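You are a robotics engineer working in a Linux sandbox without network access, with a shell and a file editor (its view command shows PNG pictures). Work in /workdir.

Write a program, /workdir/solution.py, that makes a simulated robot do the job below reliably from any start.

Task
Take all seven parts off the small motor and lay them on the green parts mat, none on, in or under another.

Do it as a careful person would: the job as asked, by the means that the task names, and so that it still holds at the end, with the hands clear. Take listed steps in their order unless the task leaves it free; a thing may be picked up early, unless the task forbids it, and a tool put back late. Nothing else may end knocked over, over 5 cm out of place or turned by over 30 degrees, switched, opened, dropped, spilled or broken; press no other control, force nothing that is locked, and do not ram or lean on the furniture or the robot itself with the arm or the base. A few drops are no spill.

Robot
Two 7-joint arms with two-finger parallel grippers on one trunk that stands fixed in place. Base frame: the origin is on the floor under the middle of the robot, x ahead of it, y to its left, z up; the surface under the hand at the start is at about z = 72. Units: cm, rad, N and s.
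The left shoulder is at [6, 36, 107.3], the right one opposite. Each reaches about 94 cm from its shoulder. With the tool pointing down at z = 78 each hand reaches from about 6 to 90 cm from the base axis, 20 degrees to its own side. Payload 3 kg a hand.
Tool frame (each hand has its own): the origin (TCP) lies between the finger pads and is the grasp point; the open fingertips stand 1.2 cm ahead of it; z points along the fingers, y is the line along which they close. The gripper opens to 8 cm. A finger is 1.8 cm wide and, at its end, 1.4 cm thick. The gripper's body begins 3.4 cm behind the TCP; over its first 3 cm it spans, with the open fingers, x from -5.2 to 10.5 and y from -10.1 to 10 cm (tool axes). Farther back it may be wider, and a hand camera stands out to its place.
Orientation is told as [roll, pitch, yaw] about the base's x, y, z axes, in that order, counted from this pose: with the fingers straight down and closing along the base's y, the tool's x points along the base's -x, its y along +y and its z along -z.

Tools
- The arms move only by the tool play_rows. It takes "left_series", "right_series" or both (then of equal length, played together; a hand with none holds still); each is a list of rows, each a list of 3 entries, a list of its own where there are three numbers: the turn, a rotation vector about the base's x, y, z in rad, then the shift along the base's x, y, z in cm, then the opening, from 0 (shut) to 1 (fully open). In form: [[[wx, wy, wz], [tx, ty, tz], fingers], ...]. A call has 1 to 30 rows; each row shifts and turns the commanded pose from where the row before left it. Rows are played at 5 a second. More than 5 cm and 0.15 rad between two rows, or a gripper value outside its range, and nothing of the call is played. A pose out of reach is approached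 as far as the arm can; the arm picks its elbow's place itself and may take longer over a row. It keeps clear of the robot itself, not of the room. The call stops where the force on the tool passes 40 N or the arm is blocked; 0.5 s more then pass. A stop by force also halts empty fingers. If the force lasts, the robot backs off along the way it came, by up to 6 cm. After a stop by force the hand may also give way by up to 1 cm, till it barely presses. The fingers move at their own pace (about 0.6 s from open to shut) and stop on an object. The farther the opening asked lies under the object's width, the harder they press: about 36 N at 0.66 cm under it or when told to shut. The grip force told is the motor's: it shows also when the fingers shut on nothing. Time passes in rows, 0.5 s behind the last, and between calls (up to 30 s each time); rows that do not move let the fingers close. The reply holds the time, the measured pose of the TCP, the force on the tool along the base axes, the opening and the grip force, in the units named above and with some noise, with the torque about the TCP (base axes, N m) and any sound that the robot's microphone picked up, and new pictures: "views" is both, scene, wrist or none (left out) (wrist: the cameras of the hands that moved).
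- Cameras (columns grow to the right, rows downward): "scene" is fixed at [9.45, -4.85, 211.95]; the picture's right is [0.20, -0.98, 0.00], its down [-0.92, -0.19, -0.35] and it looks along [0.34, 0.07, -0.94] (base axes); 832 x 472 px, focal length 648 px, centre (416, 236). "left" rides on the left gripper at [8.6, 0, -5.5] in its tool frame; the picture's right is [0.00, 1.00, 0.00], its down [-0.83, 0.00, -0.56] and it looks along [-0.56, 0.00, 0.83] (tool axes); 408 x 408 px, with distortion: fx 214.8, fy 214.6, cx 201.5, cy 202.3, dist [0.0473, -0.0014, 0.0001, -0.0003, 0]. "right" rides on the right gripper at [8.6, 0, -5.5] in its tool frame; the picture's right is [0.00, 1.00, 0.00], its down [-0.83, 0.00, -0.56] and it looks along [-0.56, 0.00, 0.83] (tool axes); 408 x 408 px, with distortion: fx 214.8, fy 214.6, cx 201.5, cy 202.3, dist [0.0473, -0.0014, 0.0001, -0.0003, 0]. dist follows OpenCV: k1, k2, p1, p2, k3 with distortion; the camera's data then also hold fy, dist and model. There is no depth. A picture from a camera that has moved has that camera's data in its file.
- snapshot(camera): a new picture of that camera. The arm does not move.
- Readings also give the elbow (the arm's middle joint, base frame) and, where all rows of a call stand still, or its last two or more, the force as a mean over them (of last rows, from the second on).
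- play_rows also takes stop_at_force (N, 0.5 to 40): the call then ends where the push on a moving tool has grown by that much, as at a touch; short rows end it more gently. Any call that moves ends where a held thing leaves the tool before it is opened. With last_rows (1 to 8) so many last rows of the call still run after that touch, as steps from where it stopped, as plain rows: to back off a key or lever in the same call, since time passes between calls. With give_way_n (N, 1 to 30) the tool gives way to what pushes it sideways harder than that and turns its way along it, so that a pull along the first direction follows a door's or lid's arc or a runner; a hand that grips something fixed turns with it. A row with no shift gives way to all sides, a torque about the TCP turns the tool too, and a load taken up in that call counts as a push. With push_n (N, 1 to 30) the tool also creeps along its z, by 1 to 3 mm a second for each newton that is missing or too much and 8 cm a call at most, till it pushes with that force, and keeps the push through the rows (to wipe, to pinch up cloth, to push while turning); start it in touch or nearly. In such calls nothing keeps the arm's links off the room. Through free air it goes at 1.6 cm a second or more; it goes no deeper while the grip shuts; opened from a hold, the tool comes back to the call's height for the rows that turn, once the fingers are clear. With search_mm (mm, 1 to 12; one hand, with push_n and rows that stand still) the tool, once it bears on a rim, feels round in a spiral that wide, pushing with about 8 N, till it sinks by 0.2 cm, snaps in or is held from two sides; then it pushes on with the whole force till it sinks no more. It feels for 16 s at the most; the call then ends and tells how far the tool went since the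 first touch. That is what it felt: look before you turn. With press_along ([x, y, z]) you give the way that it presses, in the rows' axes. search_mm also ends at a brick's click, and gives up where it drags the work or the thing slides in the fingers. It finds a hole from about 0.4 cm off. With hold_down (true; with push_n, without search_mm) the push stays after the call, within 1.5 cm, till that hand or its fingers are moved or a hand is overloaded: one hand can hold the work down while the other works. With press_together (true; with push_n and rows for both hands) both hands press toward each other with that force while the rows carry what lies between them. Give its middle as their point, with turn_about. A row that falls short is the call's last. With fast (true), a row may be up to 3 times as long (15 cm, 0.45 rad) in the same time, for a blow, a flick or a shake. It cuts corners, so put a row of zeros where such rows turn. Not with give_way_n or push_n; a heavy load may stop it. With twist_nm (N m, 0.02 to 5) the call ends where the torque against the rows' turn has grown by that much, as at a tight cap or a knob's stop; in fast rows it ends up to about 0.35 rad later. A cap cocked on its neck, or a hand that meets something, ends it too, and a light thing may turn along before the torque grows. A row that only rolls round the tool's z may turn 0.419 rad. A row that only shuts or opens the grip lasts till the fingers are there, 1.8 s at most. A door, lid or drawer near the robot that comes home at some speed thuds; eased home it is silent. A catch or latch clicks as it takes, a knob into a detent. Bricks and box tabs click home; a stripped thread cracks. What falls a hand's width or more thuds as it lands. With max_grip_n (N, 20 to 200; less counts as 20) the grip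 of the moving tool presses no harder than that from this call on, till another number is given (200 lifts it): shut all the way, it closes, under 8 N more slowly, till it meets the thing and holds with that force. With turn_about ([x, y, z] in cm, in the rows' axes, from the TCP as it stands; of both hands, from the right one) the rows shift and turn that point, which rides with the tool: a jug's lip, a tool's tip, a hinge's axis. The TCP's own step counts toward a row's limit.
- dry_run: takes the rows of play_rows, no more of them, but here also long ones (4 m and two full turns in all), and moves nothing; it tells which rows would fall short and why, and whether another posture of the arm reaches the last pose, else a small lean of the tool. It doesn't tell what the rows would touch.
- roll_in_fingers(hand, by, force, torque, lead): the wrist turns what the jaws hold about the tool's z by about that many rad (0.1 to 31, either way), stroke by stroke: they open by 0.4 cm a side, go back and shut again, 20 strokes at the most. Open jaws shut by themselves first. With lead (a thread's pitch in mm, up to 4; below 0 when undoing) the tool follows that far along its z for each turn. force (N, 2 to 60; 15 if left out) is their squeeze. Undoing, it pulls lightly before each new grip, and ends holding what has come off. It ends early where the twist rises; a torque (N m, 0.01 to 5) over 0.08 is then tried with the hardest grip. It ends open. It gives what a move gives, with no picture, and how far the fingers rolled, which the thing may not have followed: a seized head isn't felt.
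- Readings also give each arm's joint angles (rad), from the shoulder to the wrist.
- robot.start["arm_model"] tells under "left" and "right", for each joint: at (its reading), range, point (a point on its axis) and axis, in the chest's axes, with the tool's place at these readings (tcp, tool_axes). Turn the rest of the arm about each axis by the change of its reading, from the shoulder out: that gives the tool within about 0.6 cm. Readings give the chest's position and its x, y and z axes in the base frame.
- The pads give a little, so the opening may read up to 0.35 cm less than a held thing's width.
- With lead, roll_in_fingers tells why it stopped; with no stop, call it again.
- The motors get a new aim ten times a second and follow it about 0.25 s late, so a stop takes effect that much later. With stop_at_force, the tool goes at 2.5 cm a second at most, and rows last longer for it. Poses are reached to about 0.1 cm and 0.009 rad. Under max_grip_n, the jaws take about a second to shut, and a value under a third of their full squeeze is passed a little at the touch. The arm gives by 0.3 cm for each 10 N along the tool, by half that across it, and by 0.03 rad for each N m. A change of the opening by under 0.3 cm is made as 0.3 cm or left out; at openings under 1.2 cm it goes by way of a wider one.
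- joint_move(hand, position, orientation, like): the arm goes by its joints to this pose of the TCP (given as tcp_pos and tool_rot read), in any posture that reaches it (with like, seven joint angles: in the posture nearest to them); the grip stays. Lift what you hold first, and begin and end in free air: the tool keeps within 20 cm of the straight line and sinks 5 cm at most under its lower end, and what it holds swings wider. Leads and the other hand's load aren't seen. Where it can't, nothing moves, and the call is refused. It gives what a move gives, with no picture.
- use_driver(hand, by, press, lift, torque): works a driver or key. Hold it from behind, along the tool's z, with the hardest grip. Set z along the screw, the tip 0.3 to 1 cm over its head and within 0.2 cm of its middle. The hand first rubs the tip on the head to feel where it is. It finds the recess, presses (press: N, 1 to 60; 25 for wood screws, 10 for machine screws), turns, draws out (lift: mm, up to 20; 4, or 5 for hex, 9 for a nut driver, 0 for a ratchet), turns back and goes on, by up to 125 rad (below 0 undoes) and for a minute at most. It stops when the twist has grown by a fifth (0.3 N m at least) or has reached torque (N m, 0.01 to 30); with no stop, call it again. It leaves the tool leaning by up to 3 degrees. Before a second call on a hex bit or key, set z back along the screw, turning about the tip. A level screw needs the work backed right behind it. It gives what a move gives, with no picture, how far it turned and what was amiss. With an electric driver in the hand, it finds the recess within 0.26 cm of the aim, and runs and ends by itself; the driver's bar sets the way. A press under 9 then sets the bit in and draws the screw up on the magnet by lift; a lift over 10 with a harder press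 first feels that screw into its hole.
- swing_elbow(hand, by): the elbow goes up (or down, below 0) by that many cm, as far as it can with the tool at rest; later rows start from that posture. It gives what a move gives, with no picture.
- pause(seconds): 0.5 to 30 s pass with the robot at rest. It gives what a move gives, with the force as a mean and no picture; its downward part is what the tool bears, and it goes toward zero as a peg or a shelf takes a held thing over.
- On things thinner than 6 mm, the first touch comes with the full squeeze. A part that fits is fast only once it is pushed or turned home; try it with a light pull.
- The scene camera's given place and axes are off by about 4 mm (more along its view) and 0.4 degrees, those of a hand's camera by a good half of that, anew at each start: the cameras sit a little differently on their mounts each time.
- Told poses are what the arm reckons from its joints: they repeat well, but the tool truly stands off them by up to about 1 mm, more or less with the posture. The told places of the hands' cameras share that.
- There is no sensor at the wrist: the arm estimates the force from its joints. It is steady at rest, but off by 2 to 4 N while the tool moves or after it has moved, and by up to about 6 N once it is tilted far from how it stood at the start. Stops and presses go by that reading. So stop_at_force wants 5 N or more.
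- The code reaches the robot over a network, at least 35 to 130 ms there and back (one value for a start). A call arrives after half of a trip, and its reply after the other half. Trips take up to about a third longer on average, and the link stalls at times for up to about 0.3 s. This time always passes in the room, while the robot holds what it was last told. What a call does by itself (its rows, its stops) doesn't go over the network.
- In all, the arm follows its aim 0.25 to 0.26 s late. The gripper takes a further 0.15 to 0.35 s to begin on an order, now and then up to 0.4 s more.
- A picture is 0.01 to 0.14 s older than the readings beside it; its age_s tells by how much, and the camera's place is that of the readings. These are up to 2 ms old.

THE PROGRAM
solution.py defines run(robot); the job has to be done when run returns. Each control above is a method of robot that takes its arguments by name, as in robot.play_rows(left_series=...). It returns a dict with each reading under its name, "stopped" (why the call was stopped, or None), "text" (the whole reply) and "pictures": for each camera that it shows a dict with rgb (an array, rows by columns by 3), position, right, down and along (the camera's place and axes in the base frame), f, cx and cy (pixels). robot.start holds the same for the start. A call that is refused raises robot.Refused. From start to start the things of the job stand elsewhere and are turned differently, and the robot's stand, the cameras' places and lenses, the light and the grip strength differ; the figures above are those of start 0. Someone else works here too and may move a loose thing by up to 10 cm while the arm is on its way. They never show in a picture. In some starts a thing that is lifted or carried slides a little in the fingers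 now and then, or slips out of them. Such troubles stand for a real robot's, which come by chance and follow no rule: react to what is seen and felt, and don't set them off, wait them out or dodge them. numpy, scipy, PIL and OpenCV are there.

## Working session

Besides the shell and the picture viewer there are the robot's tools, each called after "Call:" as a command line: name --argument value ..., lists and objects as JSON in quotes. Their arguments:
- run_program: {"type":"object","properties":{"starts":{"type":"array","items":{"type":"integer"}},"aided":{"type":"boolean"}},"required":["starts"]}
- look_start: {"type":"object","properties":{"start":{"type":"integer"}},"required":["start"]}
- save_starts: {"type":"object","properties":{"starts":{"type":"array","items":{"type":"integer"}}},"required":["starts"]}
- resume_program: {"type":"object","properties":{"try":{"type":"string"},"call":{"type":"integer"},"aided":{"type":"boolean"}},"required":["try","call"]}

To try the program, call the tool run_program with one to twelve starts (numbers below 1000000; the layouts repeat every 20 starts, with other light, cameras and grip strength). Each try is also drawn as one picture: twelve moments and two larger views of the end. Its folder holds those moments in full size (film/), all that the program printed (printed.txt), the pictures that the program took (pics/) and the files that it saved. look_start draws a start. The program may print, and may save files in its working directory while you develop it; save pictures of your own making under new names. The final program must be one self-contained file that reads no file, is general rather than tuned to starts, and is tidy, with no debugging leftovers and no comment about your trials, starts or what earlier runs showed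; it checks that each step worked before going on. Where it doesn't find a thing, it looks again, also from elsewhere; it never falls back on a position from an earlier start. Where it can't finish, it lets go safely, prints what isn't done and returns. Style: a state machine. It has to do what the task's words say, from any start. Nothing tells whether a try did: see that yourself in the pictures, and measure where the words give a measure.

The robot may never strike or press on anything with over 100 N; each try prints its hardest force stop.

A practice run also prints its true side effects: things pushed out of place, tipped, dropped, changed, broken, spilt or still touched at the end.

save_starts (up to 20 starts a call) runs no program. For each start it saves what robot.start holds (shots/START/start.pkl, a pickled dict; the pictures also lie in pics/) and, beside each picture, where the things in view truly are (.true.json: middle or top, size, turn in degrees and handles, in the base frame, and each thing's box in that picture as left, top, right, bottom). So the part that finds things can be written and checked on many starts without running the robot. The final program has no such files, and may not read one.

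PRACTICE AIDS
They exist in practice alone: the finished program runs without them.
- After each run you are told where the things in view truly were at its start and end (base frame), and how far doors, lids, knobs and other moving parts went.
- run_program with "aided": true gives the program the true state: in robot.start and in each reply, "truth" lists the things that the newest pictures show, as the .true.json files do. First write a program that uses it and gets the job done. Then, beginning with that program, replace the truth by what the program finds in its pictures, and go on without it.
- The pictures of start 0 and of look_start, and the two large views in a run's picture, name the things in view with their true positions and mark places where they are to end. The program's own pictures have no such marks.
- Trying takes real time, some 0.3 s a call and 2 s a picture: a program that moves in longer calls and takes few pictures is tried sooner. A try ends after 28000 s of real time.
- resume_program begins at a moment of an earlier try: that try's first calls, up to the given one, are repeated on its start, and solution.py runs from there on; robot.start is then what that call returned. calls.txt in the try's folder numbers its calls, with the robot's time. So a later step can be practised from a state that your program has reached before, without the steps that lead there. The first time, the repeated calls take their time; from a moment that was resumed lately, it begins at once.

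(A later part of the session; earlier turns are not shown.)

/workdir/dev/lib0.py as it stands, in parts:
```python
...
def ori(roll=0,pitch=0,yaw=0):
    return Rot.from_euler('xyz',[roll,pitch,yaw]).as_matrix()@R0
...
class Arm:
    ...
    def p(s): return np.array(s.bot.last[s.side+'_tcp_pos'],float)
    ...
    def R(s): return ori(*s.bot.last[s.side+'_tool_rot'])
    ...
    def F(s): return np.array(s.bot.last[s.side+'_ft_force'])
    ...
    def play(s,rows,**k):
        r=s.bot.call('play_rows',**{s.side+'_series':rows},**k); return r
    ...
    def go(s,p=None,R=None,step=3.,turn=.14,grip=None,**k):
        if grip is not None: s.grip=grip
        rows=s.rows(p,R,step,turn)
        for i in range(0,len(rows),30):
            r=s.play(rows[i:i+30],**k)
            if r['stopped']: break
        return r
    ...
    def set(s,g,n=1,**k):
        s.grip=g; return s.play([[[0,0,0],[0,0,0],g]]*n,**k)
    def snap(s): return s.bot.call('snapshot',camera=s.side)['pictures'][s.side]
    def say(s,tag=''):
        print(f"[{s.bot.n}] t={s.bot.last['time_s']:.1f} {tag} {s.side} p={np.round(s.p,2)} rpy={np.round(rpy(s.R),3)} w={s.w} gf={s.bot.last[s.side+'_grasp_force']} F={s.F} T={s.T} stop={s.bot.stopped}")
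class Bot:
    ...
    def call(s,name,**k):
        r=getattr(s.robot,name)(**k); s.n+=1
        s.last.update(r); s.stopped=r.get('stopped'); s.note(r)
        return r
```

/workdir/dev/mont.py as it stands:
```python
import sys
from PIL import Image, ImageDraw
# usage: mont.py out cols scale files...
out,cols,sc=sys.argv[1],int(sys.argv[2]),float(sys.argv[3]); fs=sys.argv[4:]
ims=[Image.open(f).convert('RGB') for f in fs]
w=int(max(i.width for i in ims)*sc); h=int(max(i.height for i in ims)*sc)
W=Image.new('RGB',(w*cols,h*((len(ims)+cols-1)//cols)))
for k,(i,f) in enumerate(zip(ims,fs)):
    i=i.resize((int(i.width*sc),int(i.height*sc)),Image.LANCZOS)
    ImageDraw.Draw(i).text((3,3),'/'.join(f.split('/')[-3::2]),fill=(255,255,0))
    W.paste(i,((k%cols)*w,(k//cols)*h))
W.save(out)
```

View /tmp/a.png

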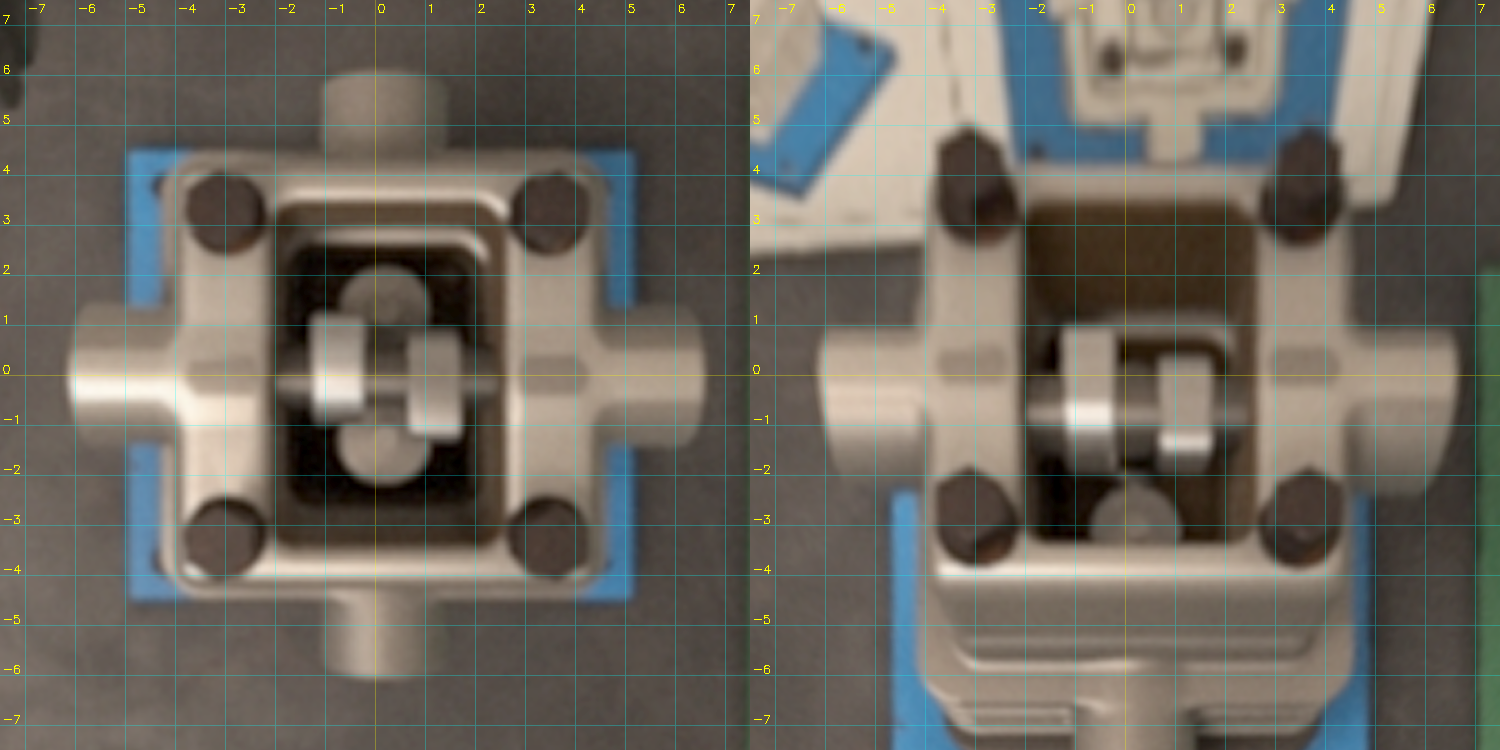

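View /tmp/b.png

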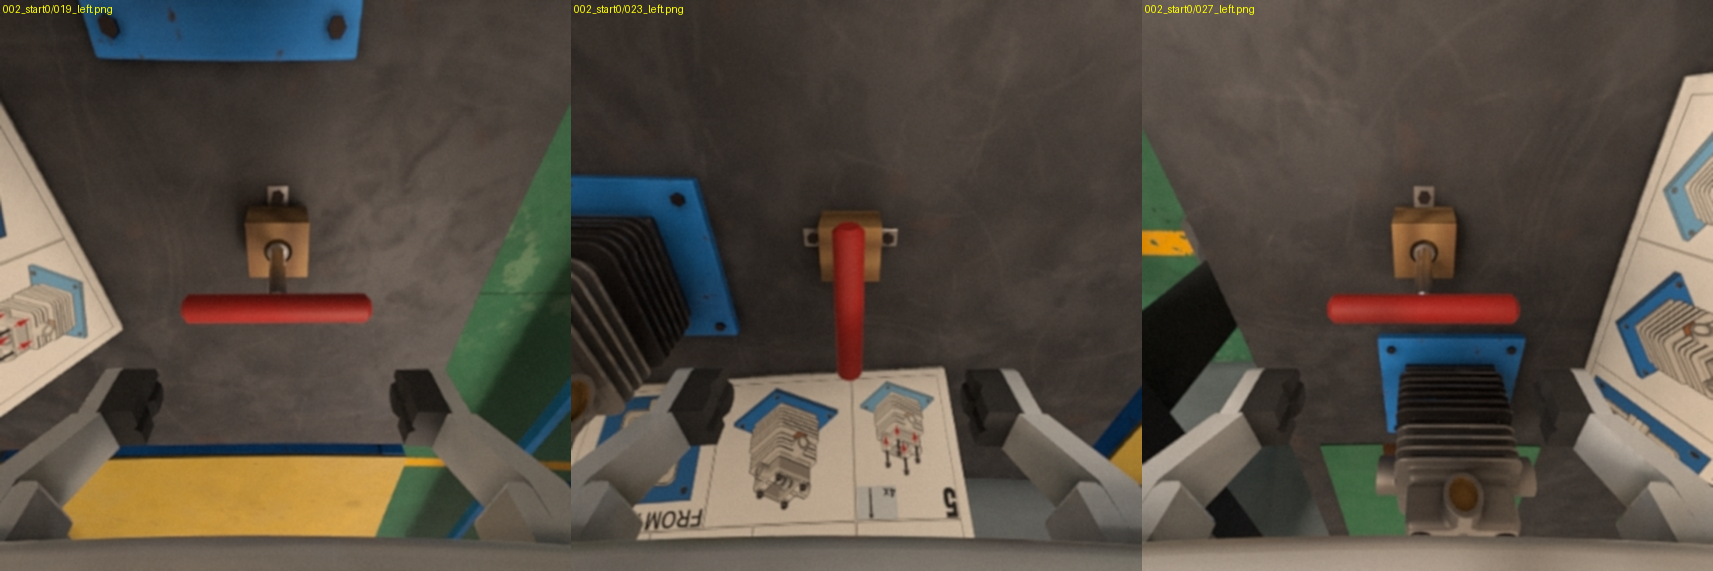

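```bash
cd /workdir/dev; cat >> lib0.py <<'EOF'
def look_pose(target,dist,R):
    al=R@np.array([-.5626,0,.8267]); cam=np.array(target)-dist*al
    return cam-R@np.array([8.6,0,-5.5])
def head(r):
    return ' | '.join(l for l in r['text'].split('\n') if not l.startswith(('left_','right_','chest')))
EOF
cat > e2.py <<'EOF'
def run(robot):
    b=Bot(robot); L=b.L; Rr=b.Rt
    M=np.array(b.truth['finned head'][0]['centre']); W=np.array(b.truth['tee socket wrench'][0]['centre'])
    Rv=ori(0,-0.7,1.57)
    Rr.go(look_pose([M[0],M[1],91],30,Rv),Rv); Rr.say('watch')
    L.go([W[0],W[1],92],ori(),grip=.5)
    L.go([W[0],W[1],82.4],step=2); L.say('down')
    L.set(0,views='wrist'); L.say('shut')
    L.go([W[0],W[1],90],step=1.5,views='wrist'); L.say('up')
    L.go([W[0],W[1],103]); 
    B=M[:2]+[-3.2,3.2]
    L.go([B[0],B[1],103]); L.go([B[0],B[1],99.3],step=1,views='wrist'); L.say('over')
    Rr.snap()
    for k in range(3):
        r=b.call('use_driver',hand='left',by=-20,press=10,lift=9); print(head(r)); L.say('driver'); print([k for k in r if not k.startswith(('left_','right_'))], L.q)
        Rr.snap(); L.snap(); print([ (o['centre'],o['yaw']) for o in b.truth['black head bolt']], b.truth['tee socket wrench'])
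EOF
cat lib0.py e2.py > ../solution.py
```

```text
(no output)
```

Call:
run_program --starts '[0]' --aided true

```text
start 0: the program ran to its end; ended at 176 s after 18 calls; force stops 0; side effects: sg wrench is still touched; picture: runs/003_start0/film.png
truly, at the start (base frame, cm): green parts mat top [56.6, -15.5, 72.4], turned -90.0 degrees; copper head gasket middle [57.2, 17.0, 80.1], turned -90.0 degrees; finned head middle [58.6, 17.0, 82.4], turned -90.0 degrees; short cam housing middle [58.6, 17.0, 86.2], turned -90.0 degrees; black head bolt middle [55.4, 20.2, 84.0], turned -90.0 degrees; black head bolt middle [55.4, 13.8, 84.0], turned -90.0 degrees; black head bolt middle [61.8, 20.2, 84.0], turned -90.0 degrees; black head bolt middle [61.8, 13.8, 84.0], turned -90.0 degrees; tee socket wrench middle [55.6, 38.0, 78.0], turned 0.0 degrees; leaflet middle [83.5, 28.7, 85.3], turned -85.0 degrees
truly, at the end (base frame, cm): green parts mat top [56.6, -15.5, 72.4], turned -90.0 degrees; copper head gasket middle [57.2, 17.0, 80.1], turned -90.0 degrees; finned head middle [58.6, 17.0, 82.4], turned -90.0 degrees; short cam housing middle [58.6, 17.0, 86.2], turned -90.0 degrees; black head bolt middle [55.4, 20.2, 84.8], turned -32.0 degrees; black head bolt middle [55.4, 13.8, 84.0], turned -90.0 degrees; black head bolt middle [61.8, 20.2, 84.0], turned -90.0 degrees; black head bolt middle [61.8, 13.8, 84.0], turned -90.0 degrees; tee socket wrench middle [55.7, 20.0, 96.1], turned 42.0 degrees; leaflet middle [83.5, 28.7, 85.3], turned -85.0 degrees
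[1] t=3.3 watch right p=[ 58.56  -1.79 100.47] rpy=[-0.005 -0.702  1.569] w=8.0 gf=0.1 F=[2.8 0.4 2.7] T=[-0.09  0.19  0.42] stop=None
[3] t=6.5 down left p=[55.67 37.97 82.39] rpy=[ 0.    -0.002  0.   ] w=4.0 gf=0.2 F=[-0.1  0.7  0.5] T=[-0.21 -0.05  0.27] stop=None
[4] t=7.7 shut left p=[55.65 38.01 82.31] rpy=[ 0.    -0.002  0.   ] w=1.59 gf=35.8 F=[-0.5  0.9  0.7] T=[-0.25 -0.08  0.25] stop=None
[5] t=9.4 up left p=[55.59 37.96 89.98] rpy=[0. 0. 0.] w=1.59 gf=35.6 F=[ 1.5  0.6 -2. ] T=[-0.19  0.09  0.16] stop=None
[8] t=14.2 over left p=[55.43 20.17 99.3 ] rpy=[ 0.    -0.002  0.   ] w=1.59 gf=36.1 F=[ 0.2  1.  -0.8] T=[-0.12  0.02  0.17] stop=None
time_s: 70.0 | turned: -12.113
[10] t=70.0 driver left p=[55.3  20.16 99.03] rpy=[0.01  0.004 1.204] w=1.59 gf=35.7 F=[ 0.2  0.1 -1.8] T=[-0.02 -0.04  0.15] stop=None
['stopped', 'text', 'time_s', 'chest position', 'chest axes', 'turned', 'truth', 'pictures'] [2.570e-01 1.600e-02 5.400e-02 2.269e+00 2.000e-03 8.670e-01 1.513e+00]
[([55.4, 20.2, 84.3], -111.0), ([55.4, 13.8, 84.0], -90.0), ([61.8, 20.2, 84.0], -90.0), ([61.8, 13.8, 84.0], -90.0)] [{'name': 'tee socket wrench', 'centre': [55.3, 20.2, 94.8], 'size': [11.0, 2.0, 10.9], 'yaw': 69.0, 'tilt': 1, 'foot_top_z': [89.3, 100.2]}]
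time_s: 121.0 | turned: -10.751
[13] t=121.0 driver left p=[ 55.49  20.3  100.31] rpy=[ 0.044 -0.002  1.072] w=1.59 gf=36.3 F=[ 0.5  0.  -1.7] T=[-0.11  0.    0.29] stop=None
['stopped', 'text', 'time_s', 'chest position', 'chest axes', 'turned', 'truth', 'pictures'] [ 0.253  0.017  0.058  2.224 -0.012  0.942  1.389]
[([55.4, 20.2, 84.5], -177.0), ([55.4, 13.8, 84.0], -90.0), ([61.8, 20.2, 84.0], -90.0), ([61.8, 13.8, 84.0], -90.0)] [{'name': 'tee socket wrench', 'centre': [55.8, 20.2, 96.0], 'size': [11.0, 2.0, 10.9], 'yaw': 61.0, 'tilt': 4, 'foot_top_z': [90.5, 101.5]}]
time_s: 176.1 | turned: -15.935
[16] t=176.1 driver left p=[ 55.41  20.25 100.44] rpy=[ 0.045 -0.01   0.733] w=1.59 gf=36.2 F=[ 0.5 -0.2 -1.5] T=[-0.06  0.02  0.14] stop=None
['stopped', 'text', 'time_s', 'chest position', 'chest axes', 'turned', 'truth', 'pictures'] [ 0.284  0.009  0.033  2.232 -0.04   0.934  1.075]
[([55.4, 20.2, 84.8], -32.0), ([55.4, 13.8, 84.0], -90.0), ([61.8, 20.2, 84.0], -90.0), ([61.8, 13.8, 84.0], -90.0)] [{'name': 'tee socket wrench', 'centre': [55.7, 20.0, 96.1], 'size': [11.0, 2.0, 10.9], 'yaw': 42.0, 'tilt': 5, 'foot_top_z': [90.5, 101.7]}]
```

```bash
cd /workdir; ls runs/003_start0/pics/*.png | xargs -n1 basename | tr '\n' ' '; python3 dev/mont.py /tmp/a.png 4 1 $(ls runs/003_start0/pics/*.png | sed -n 4,20p)
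```

```text
000_left.png 000_right.png 000_scene.png 005_left.png 006_left.png 010_left.png 011_right.png 014_right.png 015_left.png 018_right.png 019_left.png 022_right.png 023_left.png 
```

View /tmp/a.png

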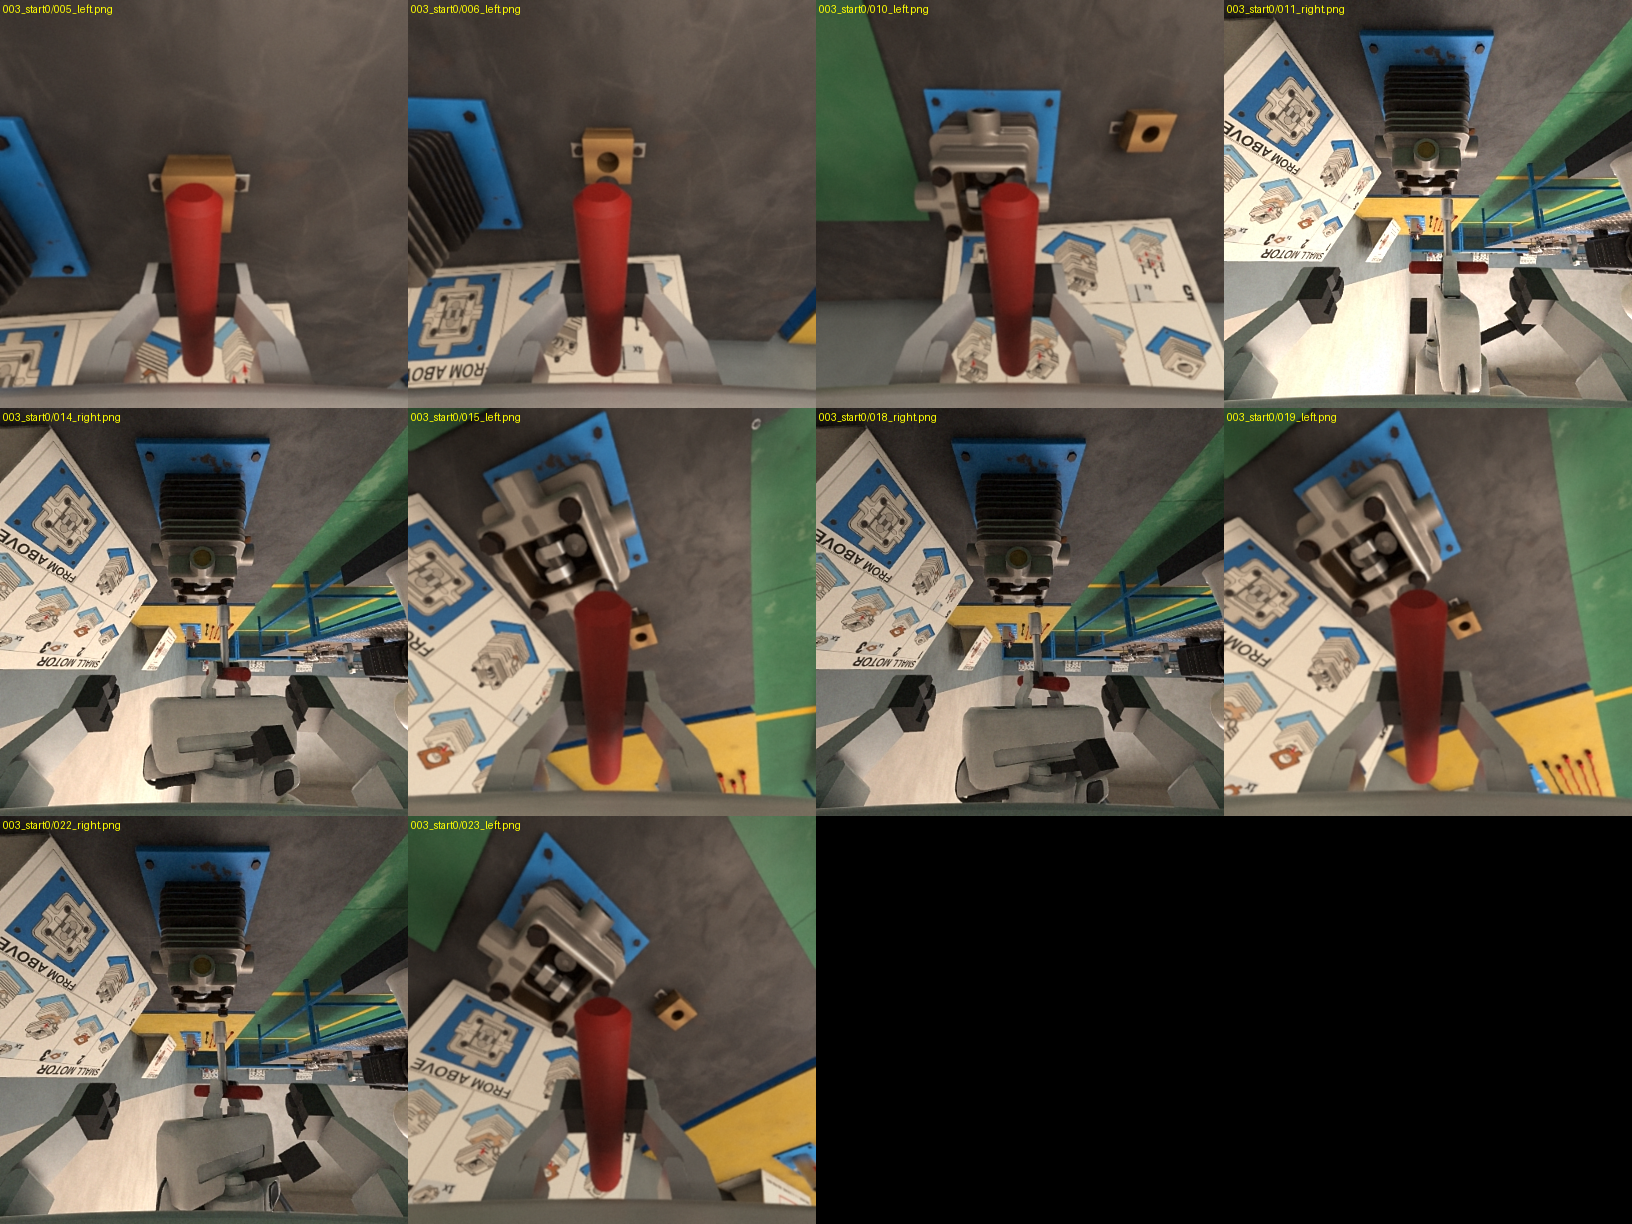

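```bash
cd /workdir/dev; cat > e3.py <<'EOF'
def run(robot):
    b=Bot(robot); L=b.L; Rr=b.Rt
    M=np.array(b.truth['finned head'][0]['centre']); W=np.array(b.truth['tee socket wrench'][0]['centre'])
    Rv=ori(0,-0.5,1.57)
    Rr.go(look_pose([M[0],M[1],91],30,Rv),Rv); Rr.say('watch')
    L.go([W[0],W[1],92],ori(),grip=.5)
    L.go([W[0],W[1],82.4],step=2); L.say('down')
    L.set(0); L.say('shut')
    L.go([W[0],W[1],90],step=1.5); L.say('up')
    L.go([W[0],W[1],103]); 
    def st():
        print('   ',[ (o['centre'],o['yaw']) for o in b.truth['black head bolt']], [(o['centre'],o['yaw'],o['tilt'],o['foot_top_z']) for o in b.truth['tee socket wrench']])
    for d,by in zip([(-3.2,3.2),(3.2,-3.2),(3.2,3.2),(-3.2,-3.2)],[-1,-2,-3,-4]):
        B=M[:2]+d
        L.go([B[0],B[1],102],ori()); L.go([B[0],B[1],99.3],ori(),step=1); L.say('over')
        Rr.snap(); st()
        r=b.call('use_driver',hand='left',by=by,press=10,lift=9); print(head(r)); L.say('driver')
        Rr.snap(); st()
        L.by([0,0,3])
    L.go([W[0],W[1],103],ori()); L.go([W[0],W[1],87.5],ori(),views='wrist'); st()
    L.go([W[0],W[1],82],ori(),step=.5,stop_at_force=8); L.say('seated')
    L.set(.5,views='wrist'); st()
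    L.go([W[0],W[1],95],views='wrist'); st()
    B=M[:2]+(-3.2,3.2)
    L.go([B[0],B[1],95],grip=.35); L.go([B[0],B[1],89.3],step=1,stop_at_force=8,views='wrist'); L.say('on head')
    for k in range(3):
        r=b.call('roll_in_fingers',hand='left',by=-31,force=15,lead=-1.25); print(head(r)); L.say('rolled'); print(L.q)
        Rr.snap(); st()
        if L.F[2]<-100 or 'off' in head(r): break
EOF
cat lib0.py e3.py > ../solution.py
```

```text
(no output)
```

Call:
run_program --starts '[0]' --aided true

```text
start 0: the program ran to its end; ended at 356 s after 43 calls; force stops 0; side effects: sg bolt0 is still touched; picture: runs/004_start0/film.png
truly, at the start (base frame, cm): green parts mat top [56.6, -15.5, 72.4], turned -90.0 degrees; copper head gasket middle [57.2, 17.0, 80.1], turned -90.0 degrees; finned head middle [58.6, 17.0, 82.4], turned -90.0 degrees; short cam housing middle [58.6, 17.0, 86.2], turned -90.0 degrees; black head bolt middle [55.4, 20.2, 84.0], turned -90.0 degrees; black head bolt middle [55.4, 13.8, 84.0], turned -90.0 degrees; black head bolt middle [61.8, 20.2, 84.0], turned -90.0 degrees; black head bolt middle [61.8, 13.8, 84.0], turned -90.0 degrees; tee socket wrench middle [55.6, 38.0, 78.0], turned 0.0 degrees; leaflet middle [83.5, 28.7, 85.3], turned -85.0 degrees
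truly, at the end (base frame, cm): copper head gasket middle [57.2, 17.0, 80.1], turned -90.0 degrees; finned head middle [58.6, 17.0, 82.4], turned -90.0 degrees; short cam housing middle [58.6, 17.0, 86.2], turned -90.0 degrees; black head bolt middle [55.4, 20.2, 85.3], turned -10.0 degrees; black head bolt middle [55.4, 13.8, 84.0], turned -55.0 degrees; black head bolt middle [61.8, 20.2, 84.1], turned 74.0 degrees; black head bolt middle [61.8, 13.8, 84.1], turned 10.0 degrees; leaflet middle [83.5, 28.7, 85.3], turned -85.0 degrees; tee socket wrench middle [56.6, 45.1, 74.6], turned -3.0 degrees
6 -0.031 -0.606] w=1.59 gf=36.0 F=[ 0.8 -0.2 -0.8] T=[-0.04  0.13  0.13] stop=None
    [([55.4, 20.2, 84.0], -85.0), ([55.4, 13.8, 84.0], -55.0), ([61.8, 20.2, 84.1], 74.0), ([61.8, 13.8, 84.1], 10.0)] [([54.2, 14.2, 93.5], -35.0, 9, [87.9, 99.1])]
    [([55.4, 20.2, 84.0], -85.0), ([55.4, 13.8, 84.0], -55.0), ([61.8, 20.2, 84.1], 74.0), ([61.8, 13.8, 84.1], 10.0)] [([55.4, 37.4, 83.1], 0.0, 9, [77.3, 88.9])]
[33] t=166.4 seated left p=[55.63 38.07 85.48] rpy=[-0.002 -0.003  0.   ] w=1.59 gf=36.2 F=[ 1.2  0.8 -0.1] T=[-0.2   0.06  0.29] stop=stopped in row 6 (left hand): the force on the tool changed by as much as was asked; the commanded pose now lies on the row's line, as far along as the tool got
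    [([55.4, 20.2, 84.0], -85.0), ([55.4, 13.8, 84.0], -55.0), ([61.8, 20.2, 84.1], 74.0), ([61.8, 13.8, 84.1], 10.0)] [([55.6, 38.1, 80.9], 1.0, 16, [74.9, 87.0])]
    [([55.4, 20.2, 84.0], -85.0), ([55.4, 13.8, 84.0], -55.0), ([61.8, 20.2, 84.1], 74.0), ([61.8, 13.8, 84.1], 10.0)] [([56.6, 45.1, 74.7], -3.0, 113, [71.5, 77.8])]
[37] t=173.3 on head left p=[55.42 20.19 89.36] rpy=[-0.004  0.004  0.   ] w=2.78 gf=0.2 F=[ 0.7 -0.1  0.9] T=[-0.13  0.05  0.17] stop=None
time_s: 240.6 | fingers rolled: -13.98 | strokes: 6
[38] t=240.6 rolled left p=[55.44 20.09 89.74] rpy=[-0.005  0.011  1.401] w=2.15 gf=0.0 F=[ 0.3  0.4 -0.2] T=[-0.15 -0.03  0.39] stop=None
[ 0.349  0.187 -0.038  2.335  0.03   0.614  1.689]
    [([55.4, 20.2, 84.3], -10.0), ([55.4, 13.8, 84.0], -55.0), ([61.8, 20.2, 84.1], 74.0), ([61.8, 13.8, 84.1], 10.0)] [([56.6, 45.1, 74.6], -3.0, 114, [71.5, 77.8])]
time_s: 312.5 | fingers rolled: -15.708 | strokes: 6
[40] t=312.5 rolled left p=[55.44 20.18 90.01] rpy=[-0.011 -0.002  1.401] w=2.03 gf=0.0 F=[0.3 0.7 0.2] T=[-0.17 -0.13  0.04] stop=None
[ 0.344  0.18  -0.033  2.337  0.003  0.616  1.71 ]
    [([55.4, 20.2, 84.6], 170.0), ([55.4, 13.8, 84.0], -55.0), ([61.8, 20.2, 84.1], 74.0), ([61.8, 13.8, 84.1], 10.0)] [([56.6, 45.1, 74.6], -3.0, 114, [71.5, 77.8])]
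time_s: 355.9 | fingers rolled: -9.425 | strokes: 4 | stopped: it has come off its thread and is still held
[42] t=355.9 rolled left p=[55.4  20.18 90.61] rpy=[-0.007 -0.009  1.398] w=1.25 gf=17.2 F=[ 1.2 -0.2 -0.3] T=[0.02 0.05 0.05] stop=it has come off its thread and is still held
[ 0.339  0.166 -0.028  2.334 -0.007  0.637  1.716]
    [([55.4, 20.2, 85.3], -10.0), ([55.4, 13.8, 84.0], -55.0), ([61.8, 20.2, 84.1], 74.0), ([61.8, 13.8, 84.1], 10.0)] [([56.6, 45.1, 74.6], -3.0, 114, [71.5, 77.8])]
```

```bash
cd /workdir; cat runs/004_start0/printed.txt
```

```text
[1] t=3.0 watch right p=[ 58.56   0.45 103.93] rpy=[ 0.005 -0.501  1.569] w=8.0 gf=0.1 F=[2.9 0.6 1.7] T=[-0.09  0.26  0.18] stop=None
[3] t=6.1 down left p=[55.57 38.   82.31] rpy=[ 0.    -0.002  0.   ] w=4.0 gf=0.1 F=[ 0.2 -0.2  1.4] T=[-0.15 -0.08  0.27] stop=None
[4] t=7.3 shut left p=[55.57 38.   82.31] rpy=[ 0.    -0.002  0.   ] w=1.59 gf=35.9 F=[ 0.4 -0.3  1.1] T=[-0.13 -0.1   0.27] stop=None
[5] t=9.1 up left p=[55.68 38.01 89.91] rpy=[ 0.    -0.002  0.   ] w=1.59 gf=36.1 F=[ 0.7  1.2 -1.6] T=[-0.17  0.19  0.16] stop=None
[8] t=13.6 over left p=[55.44 20.2  99.34] rpy=[ 0.    -0.002  0.   ] w=1.59 gf=36.4 F=[ 1.   0.5 -1.3] T=[-0.21  0.08  0.23] stop=None
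    [([55.4, 20.2, 84.0], -90.0), ([55.4, 13.8, 84.0], -90.0), ([61.8, 20.2, 84.0], -90.0), ([61.8, 13.8, 84.0], -90.0)] [([55.5, 20.2, 95.0], 0.0, 0, [89.6, 100.5])]
time_s: 42.5 | turned: -0.977
[10] t=42.5 driver left p=[55.35 20.07 97.9 ] rpy=[ 0.007 -0.009 -0.408] w=1.59 gf=36.6 F=[-1.8  1.2 -1.5] T=[ 0.02  0.17 -0.02] stop=None
    [([55.4, 20.2, 84.0], -85.0), ([55.4, 13.8, 84.0], -90.0), ([61.8, 20.2, 84.0], -90.0), ([61.8, 13.8, 84.0], -90.0)] [([55.4, 20.1, 93.6], -23.0, 1, [88.2, 99.1])]
[14] t=46.0 over left p=[61.82 13.74 99.29] rpy=[0.002 0.    0.   ] w=1.59 gf=36.6 F=[0.  0.5 0.2] T=[-0.2  -0.07  0.25] stop=None
    [([55.4, 20.2, 84.0], -85.0), ([55.4, 13.8, 84.0], -90.0), ([61.8, 20.2, 84.0], -90.0), ([61.8, 13.8, 84.0], -90.0)] [([61.9, 13.8, 95.0], 0.0, 1, [89.5, 100.5])]
time_s: 76.7 | turned: -1.972
[16] t=76.7 driver left p=[61.72 13.92 97.95] rpy=[ 0.002 -0.019 -0.867] w=1.59 gf=36.5 F=[ 0.1  1.  -1.7] T=[-0.06 -0.01  0.28] stop=None
    [([55.4, 20.2, 84.0], -85.0), ([55.4, 13.8, 84.0], -90.0), ([61.8, 20.2, 84.0], -90.0), ([61.8, 13.8, 84.1], 10.0)] [([61.8, 13.8, 93.7], -50.0, 1, [88.2, 99.2])]
[20] t=81.0 over left p=[61.79 20.18 99.27] rpy=[-0.    -0.003 -0.003] w=1.59 gf=35.8 F=[-1.   0.7 -1.3] T=[-0.08 -0.09  0.16] stop=None
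    [([55.4, 20.2, 84.0], -85.0), ([55.4, 13.8, 84.0], -90.0), ([61.8, 20.2, 84.0], -90.0), ([61.8, 13.8, 84.1], 10.0)] [([61.8, 20.2, 95.0], 0.0, 0, [89.5, 100.4])]
time_s: 107.7 | turned: -2.967
[22] t=107.7 driver left p=[61.61 20.27 98.24] rpy=[-0.002 -0.011  0.256] w=1.59 gf=36.3 F=[ 1.9 -0.3 -2.4] T=[-0.25 -0.08  0.12] stop=None
    [([55.4, 20.2, 84.0], -85.0), ([55.4, 13.8, 84.0], -90.0), ([61.8, 20.2, 84.1], 74.0), ([61.8, 13.8, 84.1], 10.0)] [([61.7, 20.3, 93.7], 15.0, 1, [88.2, 99.1])]
[26] t=111.1 over left p=[55.45 13.8  99.36] rpy=[ 0.    -0.002  0.005] w=1.59 gf=36.1 F=[ 0.3  0.2 -0.7] T=[-0.12  0.12  0.14] stop=None
    [([55.4, 20.2, 84.0], -85.0), ([55.4, 13.8, 84.0], -90.0), ([61.8, 20.2, 84.1], 74.0), ([61.8, 13.8, 84.1], 10.0)] [([55.5, 13.8, 94.8], 0.0, 1, [89.3, 100.2])]
time_s: 159.8 | turned: -3.979
[28] t=159.8 driver left p=[54.58 14.8  97.96] rpy=[-0.016 -0.031 -0.606] w=1.59 gf=36.0 F=[ 0.8 -0.2 -0.8] T=[-0.04  0.13  0.13] stop=None
    [([55.4, 20.2, 84.0], -85.0), ([55.4, 13.8, 84.0], -55.0), ([61.8, 20.2, 84.1], 74.0), ([61.8, 13.8, 84.1], 10.0)] [([54.2, 14.2, 93.5], -35.0, 9, [87.9, 99.1])]
    [([55.4, 20.2, 84.0], -85.0), ([55.4, 13.8, 84.0], -55.0), ([61.8, 20.2, 84.1], 74.0), ([61.8, 13.8, 84.1], 10.0)] [([55.4, 37.4, 83.1], 0.0, 9, [77.3, 88.9])]
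[33] t=166.4 seated left p=[55.63 38.07 85.48] rpy=[-0.002 -0.003  0.   ] w=1.59 gf=36.2 F=[ 1.2  0.8 -0.1] T=[-0.2   0.06  0.29] stop=stopped in row 6 (left hand): the force on the tool changed by as much as was asked; the commanded pose now lies on the row's line, as far along as the tool got
    [([55.4, 20.2, 84.0], -85.0), ([55.4, 13.8, 84.0], -55.0), ([61.8, 20.2, 84.1], 74.0), ([61.8, 13.8, 84.1], 10.0)] [([55.6, 38.1, 80.9], 1.0, 16, [74.9, 87.0])]
    [([55.4, 20.2, 84.0], -85.0), ([55.4, 13.8, 84.0], -55.0), ([61.8, 20.2, 84.1], 74.0), ([61.8, 13.8, 84.1], 10.0)] [([56.6, 45.1, 74.7], -3.0, 113, [71.5, 77.8])]
[37] t=173.3 on head left p=[55.42 20.19 89.36] rpy=[-0.004  0.004  0.   ] w=2.78 gf=0.2 F=[ 0.7 -0.1  0.9] T=[-0.13  0.05  0.17] stop=None
time_s: 240.6 | fingers rolled: -13.98 | strokes: 6
[38] t=240.6 rolled left p=[55.44 20.09 89.74] rpy=[-0.005  0.011  1.401] w=2.15 gf=0.0 F=[ 0.3  0.4 -0.2] T=[-0.15 -0.03  0.39] stop=None
[ 0.349  0.187 -0.038  2.335  0.03   0.614  1.689]
    [([55.4, 20.2, 84.3], -10.0), ([55.4, 13.8, 84.0], -55.0), ([61.8, 20.2, 84.1], 74.0), ([61.8, 13.8, 84.1], 10.0)] [([56.6, 45.1, 74.6], -3.0, 114, [71.5, 77.8])]
time_s: 312.5 | fingers rolled: -15.708 | strokes: 6
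[40] t=312.5 rolled left p=[55.44 20.18 90.01] rpy=[-0.011 -0.002  1.401] w=2.03 gf=0.0 F=[0.3 0.7 0.2] T=[-0.17 -0.13  0.04] stop=None
[ 0.344  0.18  -0.033  2.337  0.003  0.616  1.71 ]
    [([55.4, 20.2, 84.6], 170.0), ([55.4, 13.8, 84.0], -55.0), ([61.8, 20.2, 84.1], 74.0), ([61.8, 13.8, 84.1], 10.0)] [([56.6, 45.1, 74.6], -3.0, 114, [71.5, 77.8])]
time_s: 355.9 | fingers rolled: -9.425 | strokes: 4 | stopped: it has come off its thread and is still held
[42] t=355.9 rolled left p=[55.4  20.18 90.61] rpy=[-0.007 -0.009  1.398] w=1.25 gf=17.2 F=[ 1.2 -0.2 -0.3] T=[0.02 0.05 0.05] stop=it has come off its thread and is still held
[ 0.339  0.166 -0.028  2.334 -0.007  0.637  1.716]
    [([55.4, 20.2, 85.3], -10.0), ([55.4, 13.8, 84.0], -55.0), ([61.8, 20.2, 84.1], 74.0), ([61.8, 13.8, 84.1], 10.0)] [([56.6, 45.1, 74.6], -3.0, 114, [71.5, 77.8])]
```

```bash
cd /workdir/dev; cat > e4.py <<'EOF'
def run(robot):
    b=Bot(robot); L=b.L; Rr=b.Rt
    M=np.array(b.truth['finned head'][0]['centre']); W=np.array(b.truth['tee socket wrench'][0]['centre'])
    def st():
        L.snap()
        print('   ',[ (o['centre'][2],o['yaw']) for o in b.truth['black head bolt']])
    for k,d in enumerate([(-3.2,3.2),(3.2,-3.2)]):
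        B=M[:2]+d
        L.go([L.p[0],L.p[1],max(95,L.p[2])])
        L.go([B[0],B[1],95],ori(0,0,k*math.pi/6),grip=.35); L.go([B[0],B[1],89.25],ori(0,0,k*math.pi/6),step=1,stop_at_force=8); L.say('on head')
        L.set(0,2); L.say('shut')
        for j in range(6):
            L.play([[[0,0,.06],[0,0,0],0]]*2); L.say('turn')
            if j%2: st()
        L.set(.35)
        st()
EOF
cat lib0.py e4.py > ../solution.py
```

```text
(no output)
```

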